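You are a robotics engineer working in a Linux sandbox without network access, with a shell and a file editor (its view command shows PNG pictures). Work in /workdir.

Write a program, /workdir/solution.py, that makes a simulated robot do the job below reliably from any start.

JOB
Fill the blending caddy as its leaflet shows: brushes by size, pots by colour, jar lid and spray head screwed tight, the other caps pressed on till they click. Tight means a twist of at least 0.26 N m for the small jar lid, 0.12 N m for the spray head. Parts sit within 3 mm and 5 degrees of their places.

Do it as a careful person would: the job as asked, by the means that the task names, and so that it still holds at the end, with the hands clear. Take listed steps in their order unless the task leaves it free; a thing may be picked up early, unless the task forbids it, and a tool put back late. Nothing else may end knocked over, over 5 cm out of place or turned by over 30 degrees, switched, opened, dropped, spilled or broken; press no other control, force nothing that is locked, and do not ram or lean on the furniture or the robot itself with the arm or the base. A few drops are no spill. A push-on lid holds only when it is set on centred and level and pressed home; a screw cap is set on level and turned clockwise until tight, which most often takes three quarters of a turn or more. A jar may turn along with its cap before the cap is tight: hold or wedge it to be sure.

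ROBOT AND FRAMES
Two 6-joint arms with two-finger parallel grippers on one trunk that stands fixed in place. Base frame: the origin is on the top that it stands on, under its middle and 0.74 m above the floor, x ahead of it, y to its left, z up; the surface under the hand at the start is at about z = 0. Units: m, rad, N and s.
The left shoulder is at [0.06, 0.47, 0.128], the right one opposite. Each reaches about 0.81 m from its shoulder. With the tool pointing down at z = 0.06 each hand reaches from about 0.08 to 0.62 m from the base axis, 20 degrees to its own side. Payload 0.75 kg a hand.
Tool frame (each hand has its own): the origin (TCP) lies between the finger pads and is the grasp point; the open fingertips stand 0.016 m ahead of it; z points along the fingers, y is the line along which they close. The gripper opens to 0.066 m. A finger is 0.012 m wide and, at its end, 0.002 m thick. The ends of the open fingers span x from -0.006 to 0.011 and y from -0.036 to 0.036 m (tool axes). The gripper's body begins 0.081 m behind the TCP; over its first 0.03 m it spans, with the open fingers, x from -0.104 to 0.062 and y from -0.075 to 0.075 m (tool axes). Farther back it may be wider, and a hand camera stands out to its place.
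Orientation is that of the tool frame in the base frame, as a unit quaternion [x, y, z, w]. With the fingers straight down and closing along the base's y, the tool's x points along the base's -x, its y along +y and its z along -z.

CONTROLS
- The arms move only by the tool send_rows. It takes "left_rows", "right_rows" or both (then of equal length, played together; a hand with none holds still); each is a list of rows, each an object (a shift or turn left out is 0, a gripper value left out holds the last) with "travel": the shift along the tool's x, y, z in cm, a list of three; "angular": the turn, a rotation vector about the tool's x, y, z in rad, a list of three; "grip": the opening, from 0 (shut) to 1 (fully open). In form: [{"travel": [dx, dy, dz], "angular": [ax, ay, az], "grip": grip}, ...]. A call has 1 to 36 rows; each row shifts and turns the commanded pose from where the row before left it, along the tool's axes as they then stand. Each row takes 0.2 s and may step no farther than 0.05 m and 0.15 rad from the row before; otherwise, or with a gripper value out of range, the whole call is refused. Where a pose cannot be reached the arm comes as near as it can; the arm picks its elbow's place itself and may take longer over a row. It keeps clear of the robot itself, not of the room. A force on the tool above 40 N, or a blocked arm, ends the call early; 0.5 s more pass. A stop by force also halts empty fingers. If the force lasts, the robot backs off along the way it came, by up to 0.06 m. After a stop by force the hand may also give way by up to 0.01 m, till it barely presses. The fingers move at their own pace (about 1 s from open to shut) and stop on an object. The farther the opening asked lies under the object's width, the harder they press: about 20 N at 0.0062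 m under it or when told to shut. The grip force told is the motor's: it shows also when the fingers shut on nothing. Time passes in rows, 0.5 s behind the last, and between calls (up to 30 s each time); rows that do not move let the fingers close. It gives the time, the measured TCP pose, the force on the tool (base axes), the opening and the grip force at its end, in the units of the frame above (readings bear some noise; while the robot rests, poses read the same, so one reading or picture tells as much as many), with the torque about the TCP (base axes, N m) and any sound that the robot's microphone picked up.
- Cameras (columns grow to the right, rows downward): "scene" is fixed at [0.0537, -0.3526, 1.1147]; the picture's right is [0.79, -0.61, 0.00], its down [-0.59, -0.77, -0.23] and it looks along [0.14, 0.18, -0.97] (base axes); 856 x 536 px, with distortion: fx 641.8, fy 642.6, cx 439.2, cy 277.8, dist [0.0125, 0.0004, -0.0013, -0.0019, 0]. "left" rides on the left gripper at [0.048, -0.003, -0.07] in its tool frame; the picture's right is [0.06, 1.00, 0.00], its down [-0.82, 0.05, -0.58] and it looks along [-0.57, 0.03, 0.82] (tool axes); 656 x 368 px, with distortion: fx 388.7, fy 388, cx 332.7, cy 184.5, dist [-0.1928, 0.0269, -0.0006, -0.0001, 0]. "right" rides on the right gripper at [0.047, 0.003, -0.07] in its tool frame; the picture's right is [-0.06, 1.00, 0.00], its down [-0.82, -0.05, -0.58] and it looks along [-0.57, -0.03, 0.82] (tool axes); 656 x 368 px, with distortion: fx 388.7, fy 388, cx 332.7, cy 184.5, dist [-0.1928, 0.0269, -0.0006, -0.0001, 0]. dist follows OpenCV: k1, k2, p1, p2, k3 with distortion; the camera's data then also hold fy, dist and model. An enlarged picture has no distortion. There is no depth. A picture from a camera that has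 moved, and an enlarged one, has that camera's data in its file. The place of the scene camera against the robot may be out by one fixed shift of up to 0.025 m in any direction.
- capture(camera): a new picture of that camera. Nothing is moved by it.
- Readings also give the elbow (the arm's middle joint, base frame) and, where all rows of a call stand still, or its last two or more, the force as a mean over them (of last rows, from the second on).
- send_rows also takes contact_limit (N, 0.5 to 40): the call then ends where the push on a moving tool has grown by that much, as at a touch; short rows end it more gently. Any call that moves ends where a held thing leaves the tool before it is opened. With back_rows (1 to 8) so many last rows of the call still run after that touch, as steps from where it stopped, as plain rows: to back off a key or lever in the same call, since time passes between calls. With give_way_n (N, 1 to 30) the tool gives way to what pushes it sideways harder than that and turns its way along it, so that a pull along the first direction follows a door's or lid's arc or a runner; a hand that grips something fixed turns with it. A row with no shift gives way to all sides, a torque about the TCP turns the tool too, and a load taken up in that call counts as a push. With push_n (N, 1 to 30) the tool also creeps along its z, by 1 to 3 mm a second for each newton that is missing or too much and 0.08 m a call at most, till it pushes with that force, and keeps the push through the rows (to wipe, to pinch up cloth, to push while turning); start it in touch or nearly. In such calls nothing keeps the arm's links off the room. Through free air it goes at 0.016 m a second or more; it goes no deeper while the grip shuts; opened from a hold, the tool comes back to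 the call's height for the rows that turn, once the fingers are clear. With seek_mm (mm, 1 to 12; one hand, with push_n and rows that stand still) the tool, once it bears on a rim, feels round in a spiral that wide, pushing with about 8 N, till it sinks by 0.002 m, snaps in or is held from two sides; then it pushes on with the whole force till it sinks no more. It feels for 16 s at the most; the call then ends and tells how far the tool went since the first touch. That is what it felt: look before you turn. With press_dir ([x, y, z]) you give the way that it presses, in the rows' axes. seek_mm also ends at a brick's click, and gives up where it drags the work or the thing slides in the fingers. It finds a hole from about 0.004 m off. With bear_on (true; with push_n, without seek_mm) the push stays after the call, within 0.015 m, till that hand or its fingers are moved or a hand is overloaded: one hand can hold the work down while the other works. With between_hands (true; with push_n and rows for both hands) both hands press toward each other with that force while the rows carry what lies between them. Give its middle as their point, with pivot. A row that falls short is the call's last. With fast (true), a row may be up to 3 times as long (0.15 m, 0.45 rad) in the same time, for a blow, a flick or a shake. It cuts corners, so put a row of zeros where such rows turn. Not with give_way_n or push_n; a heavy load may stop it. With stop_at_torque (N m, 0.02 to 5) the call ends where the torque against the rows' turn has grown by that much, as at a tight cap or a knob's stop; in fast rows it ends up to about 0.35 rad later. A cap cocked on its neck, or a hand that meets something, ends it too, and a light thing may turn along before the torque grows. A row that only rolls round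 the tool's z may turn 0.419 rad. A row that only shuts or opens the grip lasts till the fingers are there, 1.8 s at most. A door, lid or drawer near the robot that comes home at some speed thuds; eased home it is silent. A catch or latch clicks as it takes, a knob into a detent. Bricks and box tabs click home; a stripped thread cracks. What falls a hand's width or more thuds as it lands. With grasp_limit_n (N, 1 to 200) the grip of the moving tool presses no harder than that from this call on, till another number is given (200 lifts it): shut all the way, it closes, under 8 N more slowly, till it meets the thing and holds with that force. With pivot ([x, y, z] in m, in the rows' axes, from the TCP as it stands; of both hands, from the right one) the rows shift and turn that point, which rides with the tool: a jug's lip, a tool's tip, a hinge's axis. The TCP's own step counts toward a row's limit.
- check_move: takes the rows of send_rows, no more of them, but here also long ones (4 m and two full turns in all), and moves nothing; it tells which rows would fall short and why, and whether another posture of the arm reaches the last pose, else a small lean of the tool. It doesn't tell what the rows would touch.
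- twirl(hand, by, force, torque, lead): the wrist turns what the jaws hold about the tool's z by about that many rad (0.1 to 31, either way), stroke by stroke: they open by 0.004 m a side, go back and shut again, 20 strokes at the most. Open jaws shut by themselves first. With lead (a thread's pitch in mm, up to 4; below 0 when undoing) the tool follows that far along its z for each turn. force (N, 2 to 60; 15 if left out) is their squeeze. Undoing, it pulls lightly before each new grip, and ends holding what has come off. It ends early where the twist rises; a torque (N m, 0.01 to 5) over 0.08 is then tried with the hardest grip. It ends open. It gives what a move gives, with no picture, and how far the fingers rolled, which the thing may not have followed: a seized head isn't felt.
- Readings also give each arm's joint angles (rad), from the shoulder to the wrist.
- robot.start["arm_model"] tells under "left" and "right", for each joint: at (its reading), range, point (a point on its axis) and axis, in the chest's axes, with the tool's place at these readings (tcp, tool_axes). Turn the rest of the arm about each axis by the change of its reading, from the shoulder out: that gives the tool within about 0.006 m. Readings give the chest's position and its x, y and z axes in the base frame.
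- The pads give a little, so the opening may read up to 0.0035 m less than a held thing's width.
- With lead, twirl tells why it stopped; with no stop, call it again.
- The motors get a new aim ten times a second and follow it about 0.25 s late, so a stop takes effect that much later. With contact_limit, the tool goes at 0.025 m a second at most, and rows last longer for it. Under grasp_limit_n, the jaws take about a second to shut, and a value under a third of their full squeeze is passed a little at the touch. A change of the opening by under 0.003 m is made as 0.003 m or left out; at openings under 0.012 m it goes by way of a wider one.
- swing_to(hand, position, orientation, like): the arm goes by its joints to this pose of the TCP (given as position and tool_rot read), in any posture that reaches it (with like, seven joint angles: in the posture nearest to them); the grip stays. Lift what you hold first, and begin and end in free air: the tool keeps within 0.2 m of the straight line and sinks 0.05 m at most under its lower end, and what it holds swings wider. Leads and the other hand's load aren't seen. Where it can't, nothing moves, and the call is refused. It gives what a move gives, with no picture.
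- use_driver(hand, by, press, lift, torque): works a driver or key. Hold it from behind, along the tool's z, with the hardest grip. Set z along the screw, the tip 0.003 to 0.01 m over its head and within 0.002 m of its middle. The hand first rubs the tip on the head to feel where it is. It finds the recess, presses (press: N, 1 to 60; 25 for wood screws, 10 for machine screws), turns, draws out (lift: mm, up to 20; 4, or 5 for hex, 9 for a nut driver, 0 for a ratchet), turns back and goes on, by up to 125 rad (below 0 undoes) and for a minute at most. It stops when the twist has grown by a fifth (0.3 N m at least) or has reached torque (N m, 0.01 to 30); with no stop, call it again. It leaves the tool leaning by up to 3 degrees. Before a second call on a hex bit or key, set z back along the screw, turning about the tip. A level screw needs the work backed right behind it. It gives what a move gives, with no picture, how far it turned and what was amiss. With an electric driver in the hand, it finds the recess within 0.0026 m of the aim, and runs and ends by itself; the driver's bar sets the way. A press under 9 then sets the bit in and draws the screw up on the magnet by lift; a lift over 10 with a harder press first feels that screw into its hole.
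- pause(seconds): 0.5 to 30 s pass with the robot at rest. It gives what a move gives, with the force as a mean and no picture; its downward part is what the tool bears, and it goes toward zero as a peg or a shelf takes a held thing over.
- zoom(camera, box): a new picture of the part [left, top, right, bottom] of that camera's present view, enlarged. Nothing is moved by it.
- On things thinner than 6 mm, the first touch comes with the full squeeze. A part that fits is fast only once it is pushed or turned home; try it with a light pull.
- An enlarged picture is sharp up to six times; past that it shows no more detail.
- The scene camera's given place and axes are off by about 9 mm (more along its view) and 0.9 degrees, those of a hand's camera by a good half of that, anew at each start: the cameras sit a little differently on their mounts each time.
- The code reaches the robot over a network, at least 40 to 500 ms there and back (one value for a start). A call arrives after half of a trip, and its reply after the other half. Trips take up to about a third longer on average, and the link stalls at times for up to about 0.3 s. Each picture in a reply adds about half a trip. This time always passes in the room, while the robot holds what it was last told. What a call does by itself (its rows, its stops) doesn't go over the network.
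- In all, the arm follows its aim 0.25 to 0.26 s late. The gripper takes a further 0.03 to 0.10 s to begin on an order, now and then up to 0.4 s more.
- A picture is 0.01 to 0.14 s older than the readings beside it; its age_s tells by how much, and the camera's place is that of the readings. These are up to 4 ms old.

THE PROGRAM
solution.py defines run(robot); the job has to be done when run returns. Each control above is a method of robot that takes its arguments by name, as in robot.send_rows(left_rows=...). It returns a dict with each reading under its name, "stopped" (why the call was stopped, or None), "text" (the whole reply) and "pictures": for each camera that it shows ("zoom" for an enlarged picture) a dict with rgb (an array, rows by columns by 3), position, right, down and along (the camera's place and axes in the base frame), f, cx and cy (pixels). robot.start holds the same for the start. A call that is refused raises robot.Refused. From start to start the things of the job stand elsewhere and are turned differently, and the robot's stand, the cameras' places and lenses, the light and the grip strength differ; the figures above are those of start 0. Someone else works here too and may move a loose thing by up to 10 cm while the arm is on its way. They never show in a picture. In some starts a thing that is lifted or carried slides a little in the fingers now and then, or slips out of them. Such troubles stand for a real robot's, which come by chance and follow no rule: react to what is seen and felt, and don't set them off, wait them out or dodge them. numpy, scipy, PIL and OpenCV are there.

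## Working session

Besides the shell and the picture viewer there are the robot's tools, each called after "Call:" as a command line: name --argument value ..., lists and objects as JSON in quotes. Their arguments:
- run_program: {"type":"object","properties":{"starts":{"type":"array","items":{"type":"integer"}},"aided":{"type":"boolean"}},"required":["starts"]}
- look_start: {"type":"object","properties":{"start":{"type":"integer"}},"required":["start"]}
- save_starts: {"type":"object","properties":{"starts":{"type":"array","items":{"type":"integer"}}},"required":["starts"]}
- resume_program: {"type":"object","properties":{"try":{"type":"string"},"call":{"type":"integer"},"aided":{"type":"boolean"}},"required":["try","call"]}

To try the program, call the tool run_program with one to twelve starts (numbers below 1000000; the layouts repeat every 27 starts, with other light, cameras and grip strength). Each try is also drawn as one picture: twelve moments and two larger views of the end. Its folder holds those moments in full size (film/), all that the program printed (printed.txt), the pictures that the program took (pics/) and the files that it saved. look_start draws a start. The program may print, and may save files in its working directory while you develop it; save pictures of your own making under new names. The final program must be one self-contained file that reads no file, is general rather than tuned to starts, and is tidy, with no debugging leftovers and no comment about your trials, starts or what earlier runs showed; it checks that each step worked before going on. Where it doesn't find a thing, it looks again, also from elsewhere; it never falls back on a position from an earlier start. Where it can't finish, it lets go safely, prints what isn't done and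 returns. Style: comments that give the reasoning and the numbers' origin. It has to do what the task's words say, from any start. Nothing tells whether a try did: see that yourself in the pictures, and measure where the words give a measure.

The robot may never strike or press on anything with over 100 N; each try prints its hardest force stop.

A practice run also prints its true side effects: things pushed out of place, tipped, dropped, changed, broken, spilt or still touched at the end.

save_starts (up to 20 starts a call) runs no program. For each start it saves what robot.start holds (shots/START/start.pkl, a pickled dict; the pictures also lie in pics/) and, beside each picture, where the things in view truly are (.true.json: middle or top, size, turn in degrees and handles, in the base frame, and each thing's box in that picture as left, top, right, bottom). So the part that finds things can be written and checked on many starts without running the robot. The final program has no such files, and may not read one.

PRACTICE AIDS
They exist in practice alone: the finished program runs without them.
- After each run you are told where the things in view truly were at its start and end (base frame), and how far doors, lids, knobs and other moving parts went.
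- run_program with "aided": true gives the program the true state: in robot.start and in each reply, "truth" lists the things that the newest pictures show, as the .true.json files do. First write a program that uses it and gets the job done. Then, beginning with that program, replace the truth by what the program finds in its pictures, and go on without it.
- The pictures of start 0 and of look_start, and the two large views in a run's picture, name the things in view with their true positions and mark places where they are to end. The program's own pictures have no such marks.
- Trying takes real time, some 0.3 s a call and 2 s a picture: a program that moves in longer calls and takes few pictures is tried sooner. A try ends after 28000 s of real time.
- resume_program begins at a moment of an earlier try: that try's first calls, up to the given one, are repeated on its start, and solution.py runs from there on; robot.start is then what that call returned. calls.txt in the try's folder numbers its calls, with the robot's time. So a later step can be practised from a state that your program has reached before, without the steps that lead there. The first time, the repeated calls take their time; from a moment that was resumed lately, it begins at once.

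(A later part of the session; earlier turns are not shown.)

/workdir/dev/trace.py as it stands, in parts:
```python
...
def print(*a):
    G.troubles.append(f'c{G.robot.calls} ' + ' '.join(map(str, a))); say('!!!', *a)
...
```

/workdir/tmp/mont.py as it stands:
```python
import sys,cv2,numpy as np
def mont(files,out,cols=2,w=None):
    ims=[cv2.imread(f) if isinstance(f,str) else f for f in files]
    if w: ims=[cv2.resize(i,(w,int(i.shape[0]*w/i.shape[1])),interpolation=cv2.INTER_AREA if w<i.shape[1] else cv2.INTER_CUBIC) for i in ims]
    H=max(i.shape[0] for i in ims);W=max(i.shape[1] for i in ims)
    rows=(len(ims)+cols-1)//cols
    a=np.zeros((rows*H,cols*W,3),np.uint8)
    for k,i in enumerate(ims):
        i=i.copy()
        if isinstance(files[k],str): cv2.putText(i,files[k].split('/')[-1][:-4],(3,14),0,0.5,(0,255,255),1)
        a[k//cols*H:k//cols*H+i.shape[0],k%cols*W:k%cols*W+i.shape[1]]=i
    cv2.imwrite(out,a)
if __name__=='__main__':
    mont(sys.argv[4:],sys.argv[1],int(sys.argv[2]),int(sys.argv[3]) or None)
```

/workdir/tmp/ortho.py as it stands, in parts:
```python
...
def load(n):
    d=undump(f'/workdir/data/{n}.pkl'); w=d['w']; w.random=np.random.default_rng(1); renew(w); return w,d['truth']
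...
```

```bash
cd /workdir/runs; cat > ../tmp/lg.sh <<'EOF'
#!/bin/bash
# compact view of a log: lg.sh RUN [from-call [to-call]]
awk -v a=${2:-0} -v b=${3:-99999} '{c=substr($1,2)+0; if(c>=a&&c<=b) print}' /workdir/runs/$1/log.txt | sed 's/ t[0-9]* / /; s/   */ /g; s/the \(left\|right\) tool went.*//' | grep -v '^c[0-9]* ==' | grep -v 'insert' | awk '{printf "%s%s", ($2=="take"||$2=="!!!"?"\n":" |"), ($2=="take"||$2=="!!!"?$0:substr($0,index($0,$2)))}' | sed 's/descend touch/d/g; s/turned ([^)]*)//g; s/merit /m/g; s/in hand/ih/g; s/seat moved//g; s/side ([^)]*)//g; s/clicked before //g; s/  */ /g; s/BLOCKED/B/g'; echo
EOF
cat > ../tmp/rw.sh <<'EOF'
#!/bin/bash
awk -v a=$2 -v b=$3 '{c=substr($1,2)+0; if(c>=a&&c<=b) print}' /workdir/runs/$1/raw.txt | sed 's/ t[0-9.]* / /; s/send_poses //; s/,//g' | cut -c1-${4:-150}
EOF
chmod +x ../tmp/*.sh; ../tmp/lg.sh 046_start2 130 610; ../tmp/rw.sh 046_start2 589 598; cd 046_start2; ls c05*jpg c06*jpg
```

```text
 |d 16 -> -0.0 |seated 157/186 m0.61 off (0.6 -0.5 0.0) (-0.0 0.0 0.0)
c145 take black brush right lean -75 head 150 w 17.4 gap 7.0 at (259.4 -522.3 24.0) |sight 82/96 m0.40 moved (0.9 -0.5 0.7) |held w 17.3 off (-0.1 -0.0 -0.2) ease 1.0 |ih 81/105 slip (0.4 0.6 -0.4) (-9.0 -0.0 4.8) w 17.3 |caddy 0/0 (0.0 0.0 0.0) |d 76 -> 62.8 |d 18 -> -3.5 |seated 53/66 m0.29 off (-0.3 -1.8 -0.5) (0.2 0.2 -0.9)
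c186 take red brush right lean -75 head 160 w 15.6 gap 7.0 at (254.8 -418.7 23.9) |sight 78/97 m0.43 moved (1.7 0.2 -0.2) |held w 15.1 off (-0.1 0.0 -2.0) ease 1.0 |ih 83/96 slip (0.4 0.9 0.1) (-9.3 -0.2 3.0) w 15.1 |caddy 0/0 (0.0 0.0 0.0) |d 76 -> 62.8 |d 18 -> -5.0 |seated 63/77 m0.44 off (-0.8 -2.9 -0.7) (-1.6 0.5 0.6)
c226 take blue brush right lean -75 head 150 w 13.6 gap 7.0 at (263.7 -575.6 21.8) |sight 88/97 m0.49 moved (0.6 0.4 1.1) |held w 12.7 off (-0.4 0.0 -0.6) ease 0.7 |ih 80/84 slip (0.0 -0.8 0.1) (0.1 -0.2 1.1) w 12.7 |caddy 1/1 (-0.0 -1.0 0.0) |d 76 -> 63.5 |d 18 -> 0.8 |seated 64/83 m0.38 off (0.4 -2.6 -0.7) (-1.9 -0.9 0.4)
c267 take green brush right lean -65 head 170 w 11.8 gap 7.0 at (252.2 -365.4 22.0) |sight 93/102 m0.51 moved (-7.9 -1.1 -5.0) |held w 10.5 off (0.4 -0.0 -0.8) ease 0.8 |ih 62/82 slip (0.2 2.3 0.2) (-3.7 -0.1 -2.8) w 10.3 |caddy 2/2 (-0.3 0.0 -0.0) |d 76 -> 61.9 |d 18 -> -4.1 |seated 55/63 m0.38 off (1.0 3.0 -0.1) (-1.8 -0.5 0.0)
c309 take white brush right lean -65 head 160 w 10.2 gap 7.0 at (256.7 -468.1 20.6) |sight 91/96 m0.61 moved (1.6 -0.1 -0.6) |held w 8.6 off (0.4 -0.0 0.2) ease 0.7 |ih 56/86 slip (0.2 -0.2 0.2) (-9.4 -0.2 5.2) w 8.6 |caddy 0/0 (0.0 0.0 0.0) |d 76 -> 61.8 |d 18 -> -4.4 |seated 48/78 m0.32 off (1.7 2.4 0.5) (0.5 -0.0 0.0)
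c351 take cup right lean -10 head -45 w 54.5 gap 7.0 at (90.6 -85.3 -0.3) |sight 109/129 m0.42 moved (-0.0 0.2 1.4) |held w 52.4 off (-0.9 0.0 0.3) ease 1.0 |ih 87/132 slip (0.4 1.6 0.0) (-0.0 -0.2 2.0) w 52.4 |caddy 65/74 (-0.3 0.2 0.1) |d 15 -> -1.7 |seated 100/122 m0.41 off (1.2 -0.2 -2.3) (-0.0 -0.9 -0.0)
c381 take jar left lean -30 head -15 w 48.0 gap 7.0 at (420.5 215.9 -0.1) |sight 108/204 m0.26 moved (0.2 0.3 -0.8) |held w 44.0 off (-0.4 -0.0 -2.7) ease 1.0 |ih 73/115 slip (0.4 0.6 0.1) (2.9 -0.1 -1.6) w 44.0 |caddy 88/92 (-0.2 -0.1 0.1) |d 15 -> 11.5 B |seek (3.1 -0.5 -7.5) |d 2 -> 2.4 |seated 133/189 m0.35 off (0.5 -0.3 -0.3) (0.4 -1.8 -0.0)
c411 take bottle left lean -10 head -30 w 36.0 gap 7.0 at (511.8 250.3 -0.1) |sight 155/207 m0.37 moved (-0.3 0.5 0.8) |held w 34.8 off (0.2 -0.0 -2.4) ease 1.0 |ih 113/137 slip (0.1 -0.3 0.0) (1.1 0.2 0.2) w 34.8 |caddy 80/85 (-0.1 -0.0 0.1) |d 15 -> 0.6 |seated 134/206 m0.32 off (0.3 1.0 1.2) (1.0 -0.6 0.0)
c439 take jar lid left lean 30 head 120 w 47.2 gap 7.0 at (463.3 115.7 -0.8) |sight 99/121 m0.48 moved (-0.6 0.6 0.6) |held w 47.3 off (0.4 -0.0 -1.2) ease 1.0 |ih 74/85 slip (0.2 1.3 -0.0) (-0.1 0.4 -0.7) w 47.3 |caddy 73/75 (0.5 -0.6 -0.1) |d 10 -> 9.7 B |seek (1.5 -3.6 -1.0) |d 9 -> 8.5 B |ih 71/87 slip (-0.2 2.5 0.0) (-0.4 -0.2 0.8) w 47.3 |caddy 71/73 (0.4 -0.3 -0.0) |d 10 -> 9.0 B |seek (1.0 -5.7 -0.6) |d 8 -> 8.0 B |ih 66/87 slip (-0.6 2.1 0.2) (-0.6 -0.1 1.2) w 47.3 |caddy 65/67 (-0.0 -0.1 -0.0) |d 10 -> 7.6 B |seek (0.6 -2.8 -5.0) |d 1 -> 2.7 |run down: sunk 7.7 to (1.5 -1.1 -1.7) |ih 102/145 slip (0.3 0.3 -0.1) (1.1 0.2 -2.4) w 47.3 |hanging 49/105 standing 7/40 |foot 73/121 moved (-2.6 5.3 0.8) |foot 124/226 moved (0.6 -1.9 -1.7) |twist f0.12 f0.10 f0.13 0.17 0.20 0.16 0.16 0.16 0.15 0.29 0.46 0.56 0.59 / =>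 0.39 |ih 99/145 slip (-0.1 -0.3 0.0) (0.2 -0.0 0.0) w 47.3 |caddy 52/55 (0.1 0.0 -0.1) |d 15 -> 8.7 B |seek (1.7 -2.3 -9.3) |d -1 -> 1.5 |seated 105/140 m0.44 off (-2.1 -1.4 -0.5) (-0.3 0.4 -0.0)
c590 take spray head left lean -90 head -45 w 3.7 gap 7.0 at (555.3 24.1 16.2) |sight 49/61 m0.40 moved (3.1 1.7 -2.2) 
c597 !!! Trouble: the fingers closed to 0 mm on the spray head.
c600 take spray head left lean -90 head 90 w 3.7 gap 7.0 at (558.4 25.8 14.0) |sight 29/63 m0.23 moved (-1.0 2.1 0.0) 
c607 !!! Trouble: the fingers closed to 0 mm on the spray head.
c610 take spray head left lean -90 head 90 w 3.7 gap 7.0 at (557.4 27.9 14.0)
c589 l at (276.6 -90.5 131.3) miss (0.0 0.6 -0.5) F [5.5 -12.7 -0.6] M [-0.02 -0.12 -0.09] w 61.0 0.1 
c591 l at (519.5 64.1 71.0) miss (0.5 0.3 0.6) F [0.7 -0.9 3.9] M [0.05 0.08 0.01] w 17.8 0.2 
c593 l at (556.8 62.5 36.1) miss (-0.1 -1.0 0.8) F [-10.0 8.5 2.2] M [0.06 0.0 0.1] w 17.8 0.1 
c594 l at (559.5 62.6 33.2) miss (0.5 -0.6 -0.1) F [-7.8 6.6 0.7] M [0.06 -0.09 0.11] w 17.8 0.0 
c595 l at (561.1 63.3 31.5) miss (-0.1 0.5 0.3) F [-8.3 8.3 1.8] M [-0.07 -0.05 0.0] w 17.8 0.1 
c596 l at (563.1 62.3 30.3) miss (-0.2 -0.2 1.2) F [-8.6 10.2 2.5] M [0.02 -0.09 -0.18] w 17.8 0.0 
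c597 l grip at (563.6 61.8 31.1) miss (0.3 -0.7 2.0) F [-6.3 5.6 3.6] M [-0.05 0.02 -0.02] w 0.0 31.1 
c598 l take_hold at (563.3 62.2 31.1) miss (-0.0 -0.3 2.0) F [-5.1 5.2 -0.1] M [-0.14 -0.05 0.01] w 0.0 31.9 
c0541_held.jpg
c0541_join.jpg
c0544_foot.jpg
c0549_foot.jpg
c0571_held.jpg
c0590_seated.jpg
c0592_part.jpg
c0602_part.jpg
c0612_part.jpg
c0624_part.jpg
c0634_part.jpg
c0644_part.jpg
```

```bash
cd /workdir/runs/046_start2; python3 ../../tmp/mont.py ../../tmp/a.jpg 2 656 c0592_part.jpg c0602_part.jpg c0612_part.jpg c0644_part.jpg $(ls c01[5-9]*held.jpg c027*held.jpg c031*held.jpg | head -4)
```

```text
ls: cannot access 'c031*held.jpg': No such file or directory
```

View /workdir/tmp/a.jpg

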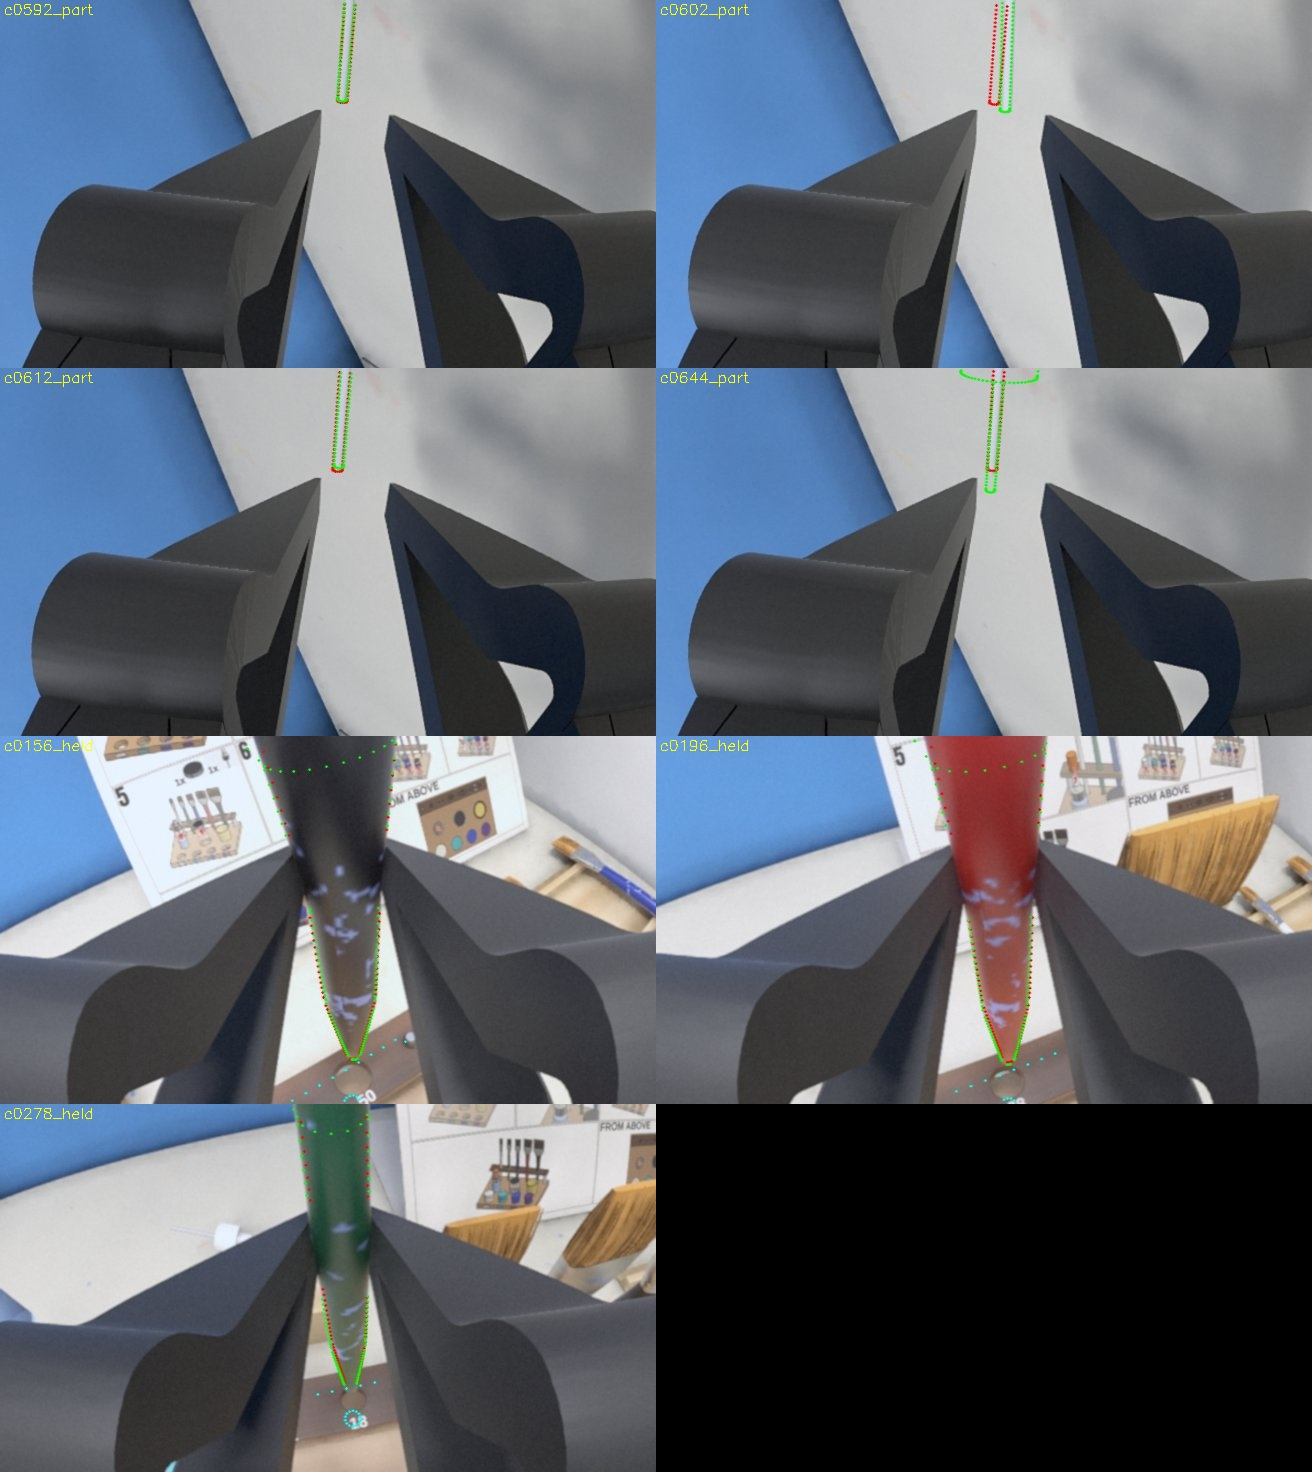

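```bash
cd /workdir/runs; python3 - <<'EOF'
import pickle
K=pickle.load(open('046_start2/kept.pkl','rb'))
k=[k for k in K if k['held']=='black brush'][0]
print(k['call'],[t for t in k['truth'] if 'black' in t['name'] or 'caddy' in t['name']])
k=[k for k in K if k['call']>=186][0]
print(k['call'],[t for t in k['truth'] if 'black' in t['name']])
EOF
ls 046_start2 | grep -v -E 'jpg|pkl'; ls 046_start2/pics | sed -n '100,104p'; du -sh 046_start2; df -h /workdir | tail -1; ../tmp/lg.sh 046_start3 420 1000 | cut -c1-700
```

```text
156 [{'name': 'blending caddy', 'centre': [0.295, -0.12, 0.045], 'size': [0.29, 0.194, 0.089], 'yaw': -90.0, 'tilt': 0, 'foot_top_z': [0.0, 0.089]}, {'name': 'black blending brush', 'centre': [0.369, -0.21, 0.23], 'size': [0.052, 0.017, 0.224], 'yaw': 90.0, 'tilt': 1, 'foot_top_z': [0.117, 0.342]}]
186 [{'name': 'black blending brush', 'centre': [0.367, -0.21, 0.124], 'size': [0.052, 0.017, 0.224], 'yaw': 90.0, 'tilt': 2, 'foot_top_z': [0.012, 0.237]}]
calls.txt
film
film.png
log.txt
pics
printed.txt
raw.txt
solution.py
155_right.png
175_right.json
175_right.png
179_right.json
179_right.png
49M	046_start2
/dev/vda        252G  3.8G   78G   5% /
 |ih 72/118 slip (2.4 -2.6 0.8) (-3.4 -0.3 4.7) w 44.5 |caddy 91/96 (-0.3 0.1 0.2) |d 15 -> 2.5 |seated 86/208 m0.21 off (1.7 1.2 -0.2) (1.5 -1.0 0.0)
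c437 take bottle left lean -30 head -105 w 36.0 gap 7.0 at (540.4 81.8 1.1) |sight 127/162 m0.41 moved (0.1 0.1 -0.1) |held w 34.1 off (-2.0 0.0 -0.0) ease 1.0 |ih 96/118 slip (0.2 0.4 0.0) (2.0 0.5 -1.1) w 34.1 |caddy 51/54 (0.0 -0.3 -0.1) |d 15 -> 1.9 |seated 145/181 m0.40 off (-0.5 0.4 1.2) (0.2 0.1 0.0)
c464 take jar lid left lean -30 head -75 w 47.2 gap 7.0 at (428.2 100.2 0.7) |sight 86/93 m0.78 moved (0.1 -1.2 -1.1) |held w 47.1 off (-1.0 0.0 0.6) ease 1.0 |ih 55/55 slip (-0.1 0.8 -0.1) (1.3 0.4 -1.7) w 47.1 |caddy 92/94 (-0.5 0.1 0.1) |d 10 -> 10.0 B |seek (0.8 -2.7 -8.5) |d 2 -> 3.3 |run down: sunk 14.2 to (0.3 -1.5 -10.4) |ih 50/50 slip (0.5 6.4 0.2) (4.9 0.1 -9.3) w 47.3 |hanging 4/59 standing 0/0 |foot 119/215 moved (-0.1 -0.8 -1.6) |foot 108/241 moved (-0.0 3.2 3.0) |twist f0.12 f0.09 f0.08 0.19 0.30 0.41 0.50 0.62 / => 0.37 |ih 50/50 slip (-0.5 -2.8 -0.1) (-0.5 0.1 -0.1) w 47.3 |caddy 88/95 (0.3 -0.3 0.1) |d 15 -> 8.0 B |seek (0.9 -2.1 -8.3) |d -1 -> 0.5 |seated 65/68 m0.58 off (-
c598 take spray head right lean -60 head -90 w 27.4 gap 7.0 at (50.0 -230.0 17.8) |sight 141/201 m0.60 moved (-0.4 -0.6 -1.3) |held w 25.5 off (0.7 -0.0 -1.3) ease 0.8 |ih 106/148 slip (-0.2 1.6 -0.2) (-0.4 0.0 -0.3) w 25.5 |caddy 12/12 (-0.2 0.6 0.0) |d 66 -> 61.1 |d 18 -> 15.4 B |seek (1.0 6.5 -0.8) |d 15 -> 14.9 B |ih 100/148 slip (0.1 -0.3 0.1) (0.1 0.1 -0.0) w 25.5 |caddy 14/14 (-0.2 0.6 0.0) |d 66 -> 61.7 |d 18 -> 14.8 B |seek (1.9 6.9 -0.8) |d 15 -> 15.3 B |ih 109/156 slip (0.2 -0.9 0.1) (0.1 0.0 0.0) w 25.5 |caddy 14/14 (0.0 0.4 0.0) |d 66 -> 60.1 |d 18 -> 15.3 B |seek (2.9 2.1 -13.0) |d 3 -> 3.4 |run down: sunk 1.5 to (2.0 -0.1 2.4) |ih 140/182 slip (0.4 0.2 0.3) (-0.7 -0.0 0.9) w 2
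c820 take overcap right lean -70 head -90 w 21.5 gap 7.0 at (84.0 -60.0 11.0) |sight 104/110 m0.57 moved (-0.8 -6.6 0.0) |held w 19.0 off (-0.6 -0.0 0.1) ease 1.0 |ih 62/63 slip (0.1 2.4 0.3) (-1.0 0.2 -1.3) w 18.7 |caddy 7/7 (0.0 0.5 0.0) |d 27 -> 23.0 |d 12 -> 1.3 |['heard: snap'] |press (False) -> True at (0.4 -0.2 0.4) |seated 100/110 m0.51 off (-0.3 -1.3 0.4) (0.8 0.5 0.0)
c857 take purple pot right lean 10 head 135 w 38.0 gap 7.0 at (124.1 68.1 1.1) |sight 198/226 m0.73 moved (-0.1 -0.2 -0.8) |held w 36.7 off (1.2 0.0 1.2) ease 1.0 |ih 139/170 slip (0.1 0.2 0.0) (-0.7 0.2 0.1) w 36.7 |caddy 36/46 (0.3 0.4 0.0) |d 15 -> -0.5 |seated 171/228 m0.52 off (-0.3 -0.7 0.3) (-0.2 0.2 0.0)
c888 take blue pot right lean 0 head 135 w 38.0 gap 7.0 at (41.2 -103.0 -0.4) |sight 197/231 m0.53 moved (0.4 0.2 0.8) |held w 36.7 off (-0.3 0.0 -0.5) ease 1.0 |ih 143/167 slip (-0.0 0.3 -0.0) (0.3 0.1 0.2) w 36.7 |caddy 36/43 (0.1 -0.0 0.1) |d 15 -> -0.5 |seated 186/228 m0.41 off (0.2 -0.8 -0.1) (-0.2 0.0 -0.0)
c917 take teal pot left lean -20 head -0 w 38.0 gap 7.0 at (147.0 128.9 0.7) |sight 93/97 m0.47 moved (0.1 0.3 -0.0) |held w 36.4 off (-0.3 0.0 -0.1) ease 1.0 |ih 84/92 slip (0.1 6.6 0.1) (1.4 0.5 -1.2) w 36.4 |caddy 14/18 (-0.1 -0.2 -0.0) |d 15 -> 13.5 B |seek (3.8 -1.6 -13.1) |d 2 -> 3.8 B |ih 69/73 slip (0.4 -5.4 -0.0) (-2.1 -0.1 1.0) w 36.4 |caddy 17/20 (-0.1 0.9 -0.1) |d 15 -> -0.1 |seated 96/114 m0.33 off (-0.5 -0.8 0.4) (0.2 -0.2 0.0)
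c962 take white pot left lean -10 head -45 w 38.0 gap 7.0 at (181.1 67.7 0.5) |sight 55/104 m0.35 moved (0.6 0.2 0.2) |held w 36.4 off (1.0 -0.0 0.0) ease 1.0 |ih 98/155 slip (-0.9 -1.5 -0.1) (0.3 0.1 -1.5) w 36.4 |caddy 21/24 (0.2 1.0 0.1) |d 15 -> 1.4 |seated 54/93 m0.37 off (-1.3 0.1 0.2) (0.0 -0.4 -0.0)
c990 take purple lid right lean -30 head -45 w 43.0 gap 7.0 at (241.8 154.2 0.0) |sight 89/95 m0.46 moved (-0.1 0.2 -1.7) |held w 42.1 off (0.8 -0.0 -0.6) ease 0.8
```

```bash
cd /workdir && wc -l src/*.py && cat src/10_head.py src/20_arm.py
```

```text
   114 src/10_head.py
   317 src/20_arm.py
   257 src/30_view.py
   370 src/40_shapes.py
   161 src/50_space.py
   105 src/60_find.py
   170 src/65_relief.py
   267 src/70_cell.py
   322 src/80_hands.py
   315 src/90_job.py
  2398 total
"""Fill the blending caddy as its leaflet shows."""
import collections
import contextlib
import itertools

import cv2
import numpy as np
from scipy.optimize import least_squares
from scipy.spatial import cKDTree
from scipy.spatial.transform import Rotation

MM = 1e-3
DEG = np.pi / 180
X, Y, Z = np.eye(3)


class Trouble(Exception):
    """A step did not work out; the text says what was seen or felt."""


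# ------------------------------------------------------------------------------------------------
# Poses are 4 x 4 matrices. Nearly everything takes stacks of them, so that many are tried at once.
# ------------------------------------------------------------------------------------------------

def shift(offset):
    offset = np.asarray(offset, float)
    pose = np.broadcast_to(np.eye(4), offset.shape[:-1] + (4, 4)).copy()
    pose[..., :3, 3] = offset
    return pose


def turn(axis, angle):
    """Turn about the x, y or z axis (axis = 0, 1, 2)."""
    angle = np.asarray(angle, float)
    pose = shift(np.zeros(angle.shape + (3,)))
    a, b = (axis + 1) % 3, (axis + 2) % 3
    pose[..., a, a] = pose[..., b, b] = np.cos(angle)
    pose[..., b, a] = np.sin(angle)
    pose[..., a, b] = -np.sin(angle)
    return pose


def twist(vector):
    """Pose from a rotation vector followed by a shift (six numbers)."""
    vector = np.asarray(vector, float)
    pose = shift(vector[..., 3:])
    pose[..., :3, :3] = Rotation.from_rotvec(vector[..., :3].reshape(-1, 3)).as_matrix().reshape(
        vector.shape[:-1] + (3, 3))
    return pose


def untwist(pose):
    turns = Rotation.from_matrix(pose[..., :3, :3].reshape(-1, 3, 3)).as_rotvec()
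    return np.concatenate([turns.reshape(pose.shape[:-2] + (3,)), pose[..., :3, 3]], -1)


def inverse(pose):
    back = np.zeros_like(pose)
    back[..., :3, :3] = np.swapaxes(pose[..., :3, :3], -1, -2)
    back[..., :3, 3] = -(back[..., :3, :3] @ pose[..., :3, 3:])[..., 0]
    back[..., 3, 3] = 1
    return back


def moved(pose, points):
    """Points (n x 3) carried by one pose or by each of a stack."""
    return points @ np.swapaxes(pose[..., :3, :3], -1, -2) + pose[..., None, :3, 3]


def spot(pose, point):
    return pose[..., :3, :3] @ np.asarray(point, float) + pose[..., :3, 3]


def length(vector):
    return np.linalg.norm(vector, axis=-1)


def unit(vector):
    return vector / (length(vector)[..., None] + 1e-12)


def angle_between(a, b):
    return np.arctan2(length(np.cross(a, b)), np.sum(a * b, -1))


def swing(a, b):
    """The shortest turn that takes direction a to direction b."""
    vector = unit(np.cross(a, b)) * angle_between(a, b)[..., None]
    return twist(np.concatenate([vector, 0 * vector], -1))


def about(point, pose):
    """The same turn, made about a point."""
    return shift(point) @ pose @ shift(-np.asarray(point))


def heading(vector):
    return np.arctan2(vector[..., 1], vector[..., 0])


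def wrapped(angle):
    return (angle + np.pi) % (2 * np.pi) - np.pi


def grid(*axes):
    """All combinations of the given values, one per row."""
    return np.stack(np.meshgrid(*axes, indexing='ij'), -1).reshape(-1, len(axes)).astype(float)


def circle(count):
    angles = np.arange(count) * 2 * np.pi / count
    return np.c_[np.cos(angles), np.sin(angles), 0 * angles]


# ------------------------------------------------------------------------------------------------
# The arms
# ------------------------------------------------------------------------------------------------

# Link lengths and joint ranges of robot.start["arm_model"], for joint angles of zero with upper
# arm, forearm and hand all pointing up.
UPPER_ARM = np.array([0.05955, 0, 0.3])
FOREARM = 0.3
HAND = shift([0, 0, 0.1997]) @ twist([0, -0.0008, -0.0008, 0, 0, 0])
JOINT_LOW = np.array([-3.054, -1.815, 0.035, -3.054, 0.2, -3.054])  # wrist kept bent one way
JOINT_HIGH = np.array([3.054, 1.221, 3.106, 3.054, 2.199, 3.054])
JOINT_RESERVE = 0.05    # the command leads a joint by up to 0.04 rad and has to stay in range too
FULL_OPENING = 0.066

# Mass (kg), link number and centre of the moving links, as published for this make of arm.
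LINK_MASSES = [(0.79, 1, [0.02, 0, 0.2]), (0.74, 3, [0, 0, 0.16]),
               (0.115, 4, [0, 0, 0.04]), (0.6, 5, [-0.012, 0, 0.11])]
# How far each joint gives way per N m, and how far friction lets it trail its command (rad; at
# the shoulder more with the load). Measured by approaching poses from both sides.
GIVE = np.array([4.3, 2.7, 3.5, 11.5, 9.5, 38]) * 1e-3
FRICTION_LAG = np.array([4.5, 6, 7.3, 2.3, 2, 4.5]) * 1e-3
FRICTION_LAG_PER_LOAD = np.array([0, 0.85, 0, 0, 0, 0]) * 1e-3
MAX_ROWS = 36


def link_frames(angles):
    """The frame behind each of the six joints and that of the tool, from the shoulder."""
    waist = turn(2, angles[..., 0])
    upper = waist @ turn(1, angles[..., 1])
    elbow = upper @ shift(UPPER_ARM) @ turn(1, angles[..., 2])
    fore = elbow @ turn(2, angles[..., 3])
    wrist = fore @ shift(FOREARM * Z) @ turn(1, angles[..., 4])
    roll = wrist @ turn(2, angles[..., 5])
    return np.stack([waist, upper, elbow, fore, wrist, roll, roll @ HAND], -3)


def joint_axes(frames):
    """A point on each joint's axis, and the axis."""
    axes = [frames[..., joint, :3, axis] for joint, axis in enumerate((2, 1, 1, 2, 1, 2))]
    return frames[..., :6, :3, 3], np.stack(axes, -2)


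def joint_torques(frames, point, force, moment=0 * Z):
    """What a force at a point and a moment amount to at each joint."""
    pivots, axes = joint_axes(frames)
    return np.sum(axes * (np.cross(point[..., None, :] - pivots, force) + moment), -1)


def weight_torques(frames):
    return sum(joint_torques(frames, spot(frames[..., link, :, :], centre), -9.81 * mass * Z)
               * (np.arange(6) <= link) for mass, link, centre in LINK_MASSES)


def solve_angles(tool):
    """Joint angles, elbow up, for a tool pose from the shoulder; NaN where it is out of reach."""
    roll = tool @ inverse(HAND)
    wrist = roll[..., :3, 3]
    upper, kink = length(UPPER_ARM), np.arctan2(UPPER_ARM[0], UPPER_ARM[2])
    cosine = (length(wrist) ** 2 - upper ** 2 - FOREARM ** 2) / (2 * upper * FOREARM)
    bend = np.arccos(np.clip(cosine, -1, 1))
    waist = heading(wrist)
    shoulder = (np.arctan2(length(wrist[..., :2]), wrist[..., 2]) - kink
                - np.arctan2(FOREARM * np.sin(bend), upper + FOREARM * np.cos(bend)))
    rest = inverse(turn(2, waist) @ turn(1, shoulder + bend + kink)) @ roll
    angles = np.stack([waist, shoulder, bend + kink, heading(rest[..., :3, 2]),
                       np.arccos(np.clip(rest[..., 2, 2], -1, 1)),
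                       np.arctan2(rest[..., 2, 1], -rest[..., 2, 0])], -1)
    # Nearly stretched (under 0.35 rad of bend), the arm can no longer be steered along its length.
    return np.where(bend[..., None] > 0.35, angles, np.nan)


def span(a, b):
    """About how far the hand's outermost parts move between two postures, in metres."""
    return length((a - b) * [0.5, 0.5, 0.4, 0.22, 0.22, 0.11])


class Arm:
    """One arm, steered by its true joint angles.

    The motors' readings are off by constant angles, and the joints sag and trail their command.
    Calibration gives the first, and the second is added to every command. What is left is a
    scatter of about 0.5 mm at the end of each move, which only short, guided steps get below.
    """

    # Expected size of what calibration finds: joint offsets, flexing per N m at shoulder and
    # elbow, the camera on its mount (turn, shift) and the arm on the table (turn, shift).
    SPREAD = np.r_[[0.04] * 6, [0.001] * 2, [0.008] * 3, [0.006] * 3, [0.002] * 3, [0.003] * 3]

    def __init__(self, robot, name):
        self.robot, self.name = robot, name
        side = 1 if name == 'left' else -1
        self.shoulder = shift([0.06, 0.47 * side, 0.128])
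        self.signs = np.array([-side, 1, 1, -side, 1, -side])    # the left arm is a mirror image
        self.held = None            # the part in the fingers
        self.hold = None            # how it is meant to be held, while the fingers are at it
        self.origin = None          # where it was taken from
        self.first_grasp = None     # its pose in the tool frame when it was taken
        self.grasp = None           # and when it was last seen
        self.sent = None            # the commanded pose, which the rows are relative to
        self.sides = np.zeros(6)    # the way each joint last moved
        self.trim = np.zeros(6)     # what the command lacked at the last fine move
        self.white = None           # the colour of the bare table in this arm's camera
        self.heard = ''             # the sounds since this was last cleared
        self.calibrate(np.zeros(len(self.SPREAD)))
        self.take_readings(robot.start)
        self.goal = self.angles
        picture = robot.start['pictures'][name]
        self.stated_mount = inverse(self.stated_tool(self.readings)) @ stated_camera(picture)
        self.lens = View(picture, self)    # to work out what the camera would show

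    # -- geometry --

    def calibrate(self, errors):
        self.errors = errors
        self.offsets = errors[:6]
        self.flex = np.r_[0, errors[6:8], 0, 0, 0]
        self.mount_error = twist(errors[8:14])
        self.base = self.shoulder @ twist(errors[14:20])

    def true_angles(self, readings):
        angles = readings + self.offsets
        return angles + self.flex * weight_torques(link_frames(angles))

    def tool_at(self, angles):
        return self.base @ link_frames(angles)[..., 6, :, :]

    def stated_tool(self, readings):
        return self.shoulder @ link_frames(readings)[..., 6, :, :]

    def in_range(self, angles):
        """Within the joints' ranges, with the wrist off the waist's axis, which it cannot be steered across."""
        readings, shoulder = angles - self.offsets, angles[..., 1]
        out = UPPER_ARM[0] * np.cos(shoulder) + UPPER_ARM[2] * np.sin(shoulder) + FOREARM * np.sin(shoulder + angles[..., 2])
        return np.all((readings > JOINT_LOW + JOINT_RESERVE) & (readings < JOINT_HIGH - JOINT_RESERVE), -1) & (out > 0.08)

    def angles_for(self, tool):
        """True joint angles for true tool poses; NaN where the arm cannot take them."""
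        angles = solve_angles(inverse(self.base) @ tool)
        angles = wrapped(angles - self.offsets) + self.offsets
        return np.where(self.in_range(angles)[..., None], angles, np.nan)

    @property
    def angles(self):
        return self.true_angles(self.readings)

    @property
    def tool(self):
        return self.tool_at(self.angles)

    @property
    def mount(self):
        return self.stated_mount @ self.mount_error

    def cargo(self):
        return [] if self.held is None else [solid.at(self.tool @ self.grasp) for solid in self.held.shape.bulk]

    def holds_its_width(self):
        """The pads give, so that the opening reads up to 3.5 mm less than the part is wide."""
        return max(self.hold.width - 5 * MM, 0.8 * MM) < self.opening < self.hold.width + 2 * MM

    # -- talking to the robot --

    def take_readings(self, reply):
        """Joint readings come in steps of 0.1 degree; the TCP's 0.1 mm steps sharpen them."""
        coarse = np.array(reply[self.name + '_joint angles'])[[0, 1, 3, 4, 5, 6]] * self.signs
        frames = self.shoulder @ link_frames(coarse)
        pivots, axes = joint_axes(frames)
        lever = np.cross(axes, frames[6, :3, 3] - pivots).T
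        miss = np.array(reply[self.name + '_position']) - frames[6, :3, 3]
        self.readings = coarse + lever.T @ np.linalg.solve(lever @ lever.T + 0.06 ** 2 * np.eye(3), miss)
        self.opening = reply[self.name + '_gripper_width']
        self.moment = np.array(reply[self.name + '_moment'])
        self.heard += ' '.join(line for line in reply['text'].split('\n') if line.startswith('heard'))

    def commands(self, path, sides, load=None):
        """Motor commands that bring the joints to these angles and let the tool bear a load."""
        frames = link_frames(path)
        weight = weight_torques(frames)
        torque = -weight
        if load is not None:
            torque = torque + joint_torques(frames, frames[..., 6, :3, 3], load[:3], load[3:])
        lag = sides * (FRICTION_LAG + FRICTION_LAG_PER_LOAD * abs(torque))
        return path - self.offsets - self.flex * weight + GIVE * torque + lag + self.trim

    def take_hold(self):
        """Command the pose that the arm is in. After a stop the commanded pose isn't known."""
        command = self.commands(self.angles, 0 * self.sides)
        pose = self.stated_tool(command)
        like = np.insert(command * self.signs, 2, 0)
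        try:
            reply = self.robot.swing_to(hand=self.name, position=pose[:3, 3].tolist(), like=like.tolist(),
                                        orientation=Rotation.from_matrix(pose[:3, :3]).as_quat().tolist())
        except self.robot.Refused as refusal:
            raise Trouble(f'the {self.name} arm takes no command: {refusal}')
        self.sent = pose
        self.take_readings(reply)

    def send(self, commands, grips=None):
        """Send motor commands, one per row."""
        if self.sent is None:
            self.take_hold()
        self.send_poses(self.stated_tool(commands), grips)

    def send_poses(self, poses, grips=None):
        """Send tool poses as the robot reckons them, in as many calls as it takes."""
        rows, last = [], self.sent
        for index, pose in enumerate(poses):
            step = untwist(inverse(last) @ pose)
            pieces = int(max(length(step[:3]) / 0.148, length(step[3:]) / 0.049)) + 1
            for piece in range(1, pieces + 1):
                part = untwist(inverse(twist(step * (piece - 1) / pieces)) @ twist(step * piece / pieces))
                rows.append({'travel': (part[3:] * 100).tolist(), 'angular': part[:3].tolist()})
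                if grips is not None:
                    rows[-1]['grip'] = float(np.clip(grips[index] / FULL_OPENING, 0, 1))
            last = pose
        for first in range(0, len(rows), MAX_ROWS):
            self.sent = None
            reply = self.robot.send_rows(**{self.name + '_rows': rows[first:first + MAX_ROWS]})
            self.take_readings(reply)
            if reply['stopped']:
                raise Trouble(f'the {self.name} arm was stopped: {reply["stopped"]}')
        self.sent = last

    # -- moving --

    def timed(self, path, speed):
        """One set of angles per row along a path, starting and ending gently."""
        steps = untwist(inverse(self.tool_at(path[:-1])) @ self.tool_at(path[1:]))
        rows = np.max([length(steps[:, 3:]) / 0.035, length(steps[:, :3]) / 0.135,
                       abs(np.diff(path, axis=0)).max(1) / 0.16], 0) / speed
        along = np.r_[0, np.cumsum(rows + 1e-9)]
        count = int(np.ceil(along[-1] + min(2, along[-1])))
        pace = np.minimum(np.minimum(np.arange(1, count + 1), np.arange(count, 0, -1)), 3)
        marks = np.cumsum(pace) / pace.sum() * along[-1]
        return np.stack([np.interp(marks, along, column) for column in path.T], 1)

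    def follow(self, *legs, speed=1.0, opening=None, load=None, free=True):
        """Go along paths in joint space, slowing down between them. A free move has to arrive."""
        anchor = self.angles
        path = np.vstack([self.timed(leg, speed) for leg in legs])
        self.trim = self.trim * np.exp(-span(anchor, path[-1]) / 0.1)
        sides = []
        for angles in path:
            going = abs(angles - anchor) > 0.003    # less than that is within the scatter
            self.sides = np.where(going, np.sign(angles - anchor), self.sides)
            anchor = np.where(going, angles, anchor)
            sides.append(self.sides)
        self.goal = path[-1]
        self.send(self.commands(path, np.array(sides), load), None if opening is None else [opening] * len(path))
        if free and span(self.angles, self.goal) > 0.015:
            self.sent = None
            raise Trouble(f'the {self.name} arm fell short by {span(self.angles, self.goal):.3f} m')

    def guide(self, pose, touching=False, load=None):
        """One short step that also makes up for what the last one missed. It tells how far the
        tool stays above the pose. Where it may touch something, height is not made up for."""
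        now, aim = self.angles, self.tool_at(self.goal)
        if touching:
            aim[2, 3] = self.tool[2, 3]
        aim, goal = self.angles_for(np.array([aim, pose]))
        if np.isnan([aim, goal]).any():
            raise Trouble(f'the {self.name} arm is at the end of its reach')
        # Gain and ramp were tuned on the arm: they leave about 0.5 mm after four steps.
        self.trim = self.trim + 0.45 * (aim - now)
        self.sides = np.clip((goal - now) / 0.002, -1, 1)
        self.goal = goal
        self.send(self.commands(goal[None], self.sides, load))
        return self.tool[2, 3] - pose[2, 3]

    def ease(self, angles):
        """1 for postures well within the arm's ranges, down to 0 where it is hard to steer."""
        readings = angles - self.offsets
        spare = np.minimum(readings - JOINT_LOW - [0, 0, 0.5, 0, 0, 0], JOINT_HIGH - readings)
        return np.clip(spare / [0.3, 0.3, 0.5, 0.3, 0.35, 0.3], 0, 1).min(-1)

    def line(self, *poses, start=None):
        """The joint path that takes the tool straight from pose to pose."""
        start = self.angles if start is None else start
        tools, last = [], self.tool_at(start)
        for pose in poses:
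            step = untwist(inverse(last) @ pose)
            count = int(max(length(step[:3]) / 0.03, length(step[3:]) / 0.006)) + 1
            tools.append(last @ twist(np.arange(1, count + 1)[:, None] / count * step))
            last = pose
        path = np.vstack([start, self.angles_for(np.concatenate(tools))])
        if not abs(np.diff(path, axis=0)).max() < 0.35:
            raise Trouble(f'the {self.name} arm cannot go straight there')
        return path

    def seek(self):
        """Let the tool feel round for a hole in a small spiral, pressing down lightly."""
        down = -self.tool[2, :3]
        reply = self.robot.send_rows(**{self.name + '_rows': [{}, {}]}, push_n=8, seek_mm=3, press_dir=down.tolist())
        self.take_readings(reply)
        self.sent, self.goal = None, self.angles

    def roll(self, angle):
        """Turn the last joint alone. It tells the moment against that turn, with the joint's friction."""
        if self.sent is None:
            self.take_hold()
        steps = np.linspace(0, angle, int(abs(angle) / 0.14) + 2)[1:]
        self.send_poses(self.sent @ turn(2, steps))
        self.goal = self.angles
        return -np.sign(angle) * self.moment @ self.stated_tool(self.readings)[:3, 2]

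    def grip(self, opening):
        """Move the fingers only, and wait for them."""
        if self.sent is None:
            self.take_hold()
        row = {'grip': float(np.clip(opening / FULL_OPENING, 0, 1))}
        reply = self.robot.send_rows(**{self.name + '_rows': [row]})
        self.take_readings(reply)
        if reply['stopped']:
            self.sent = None
```

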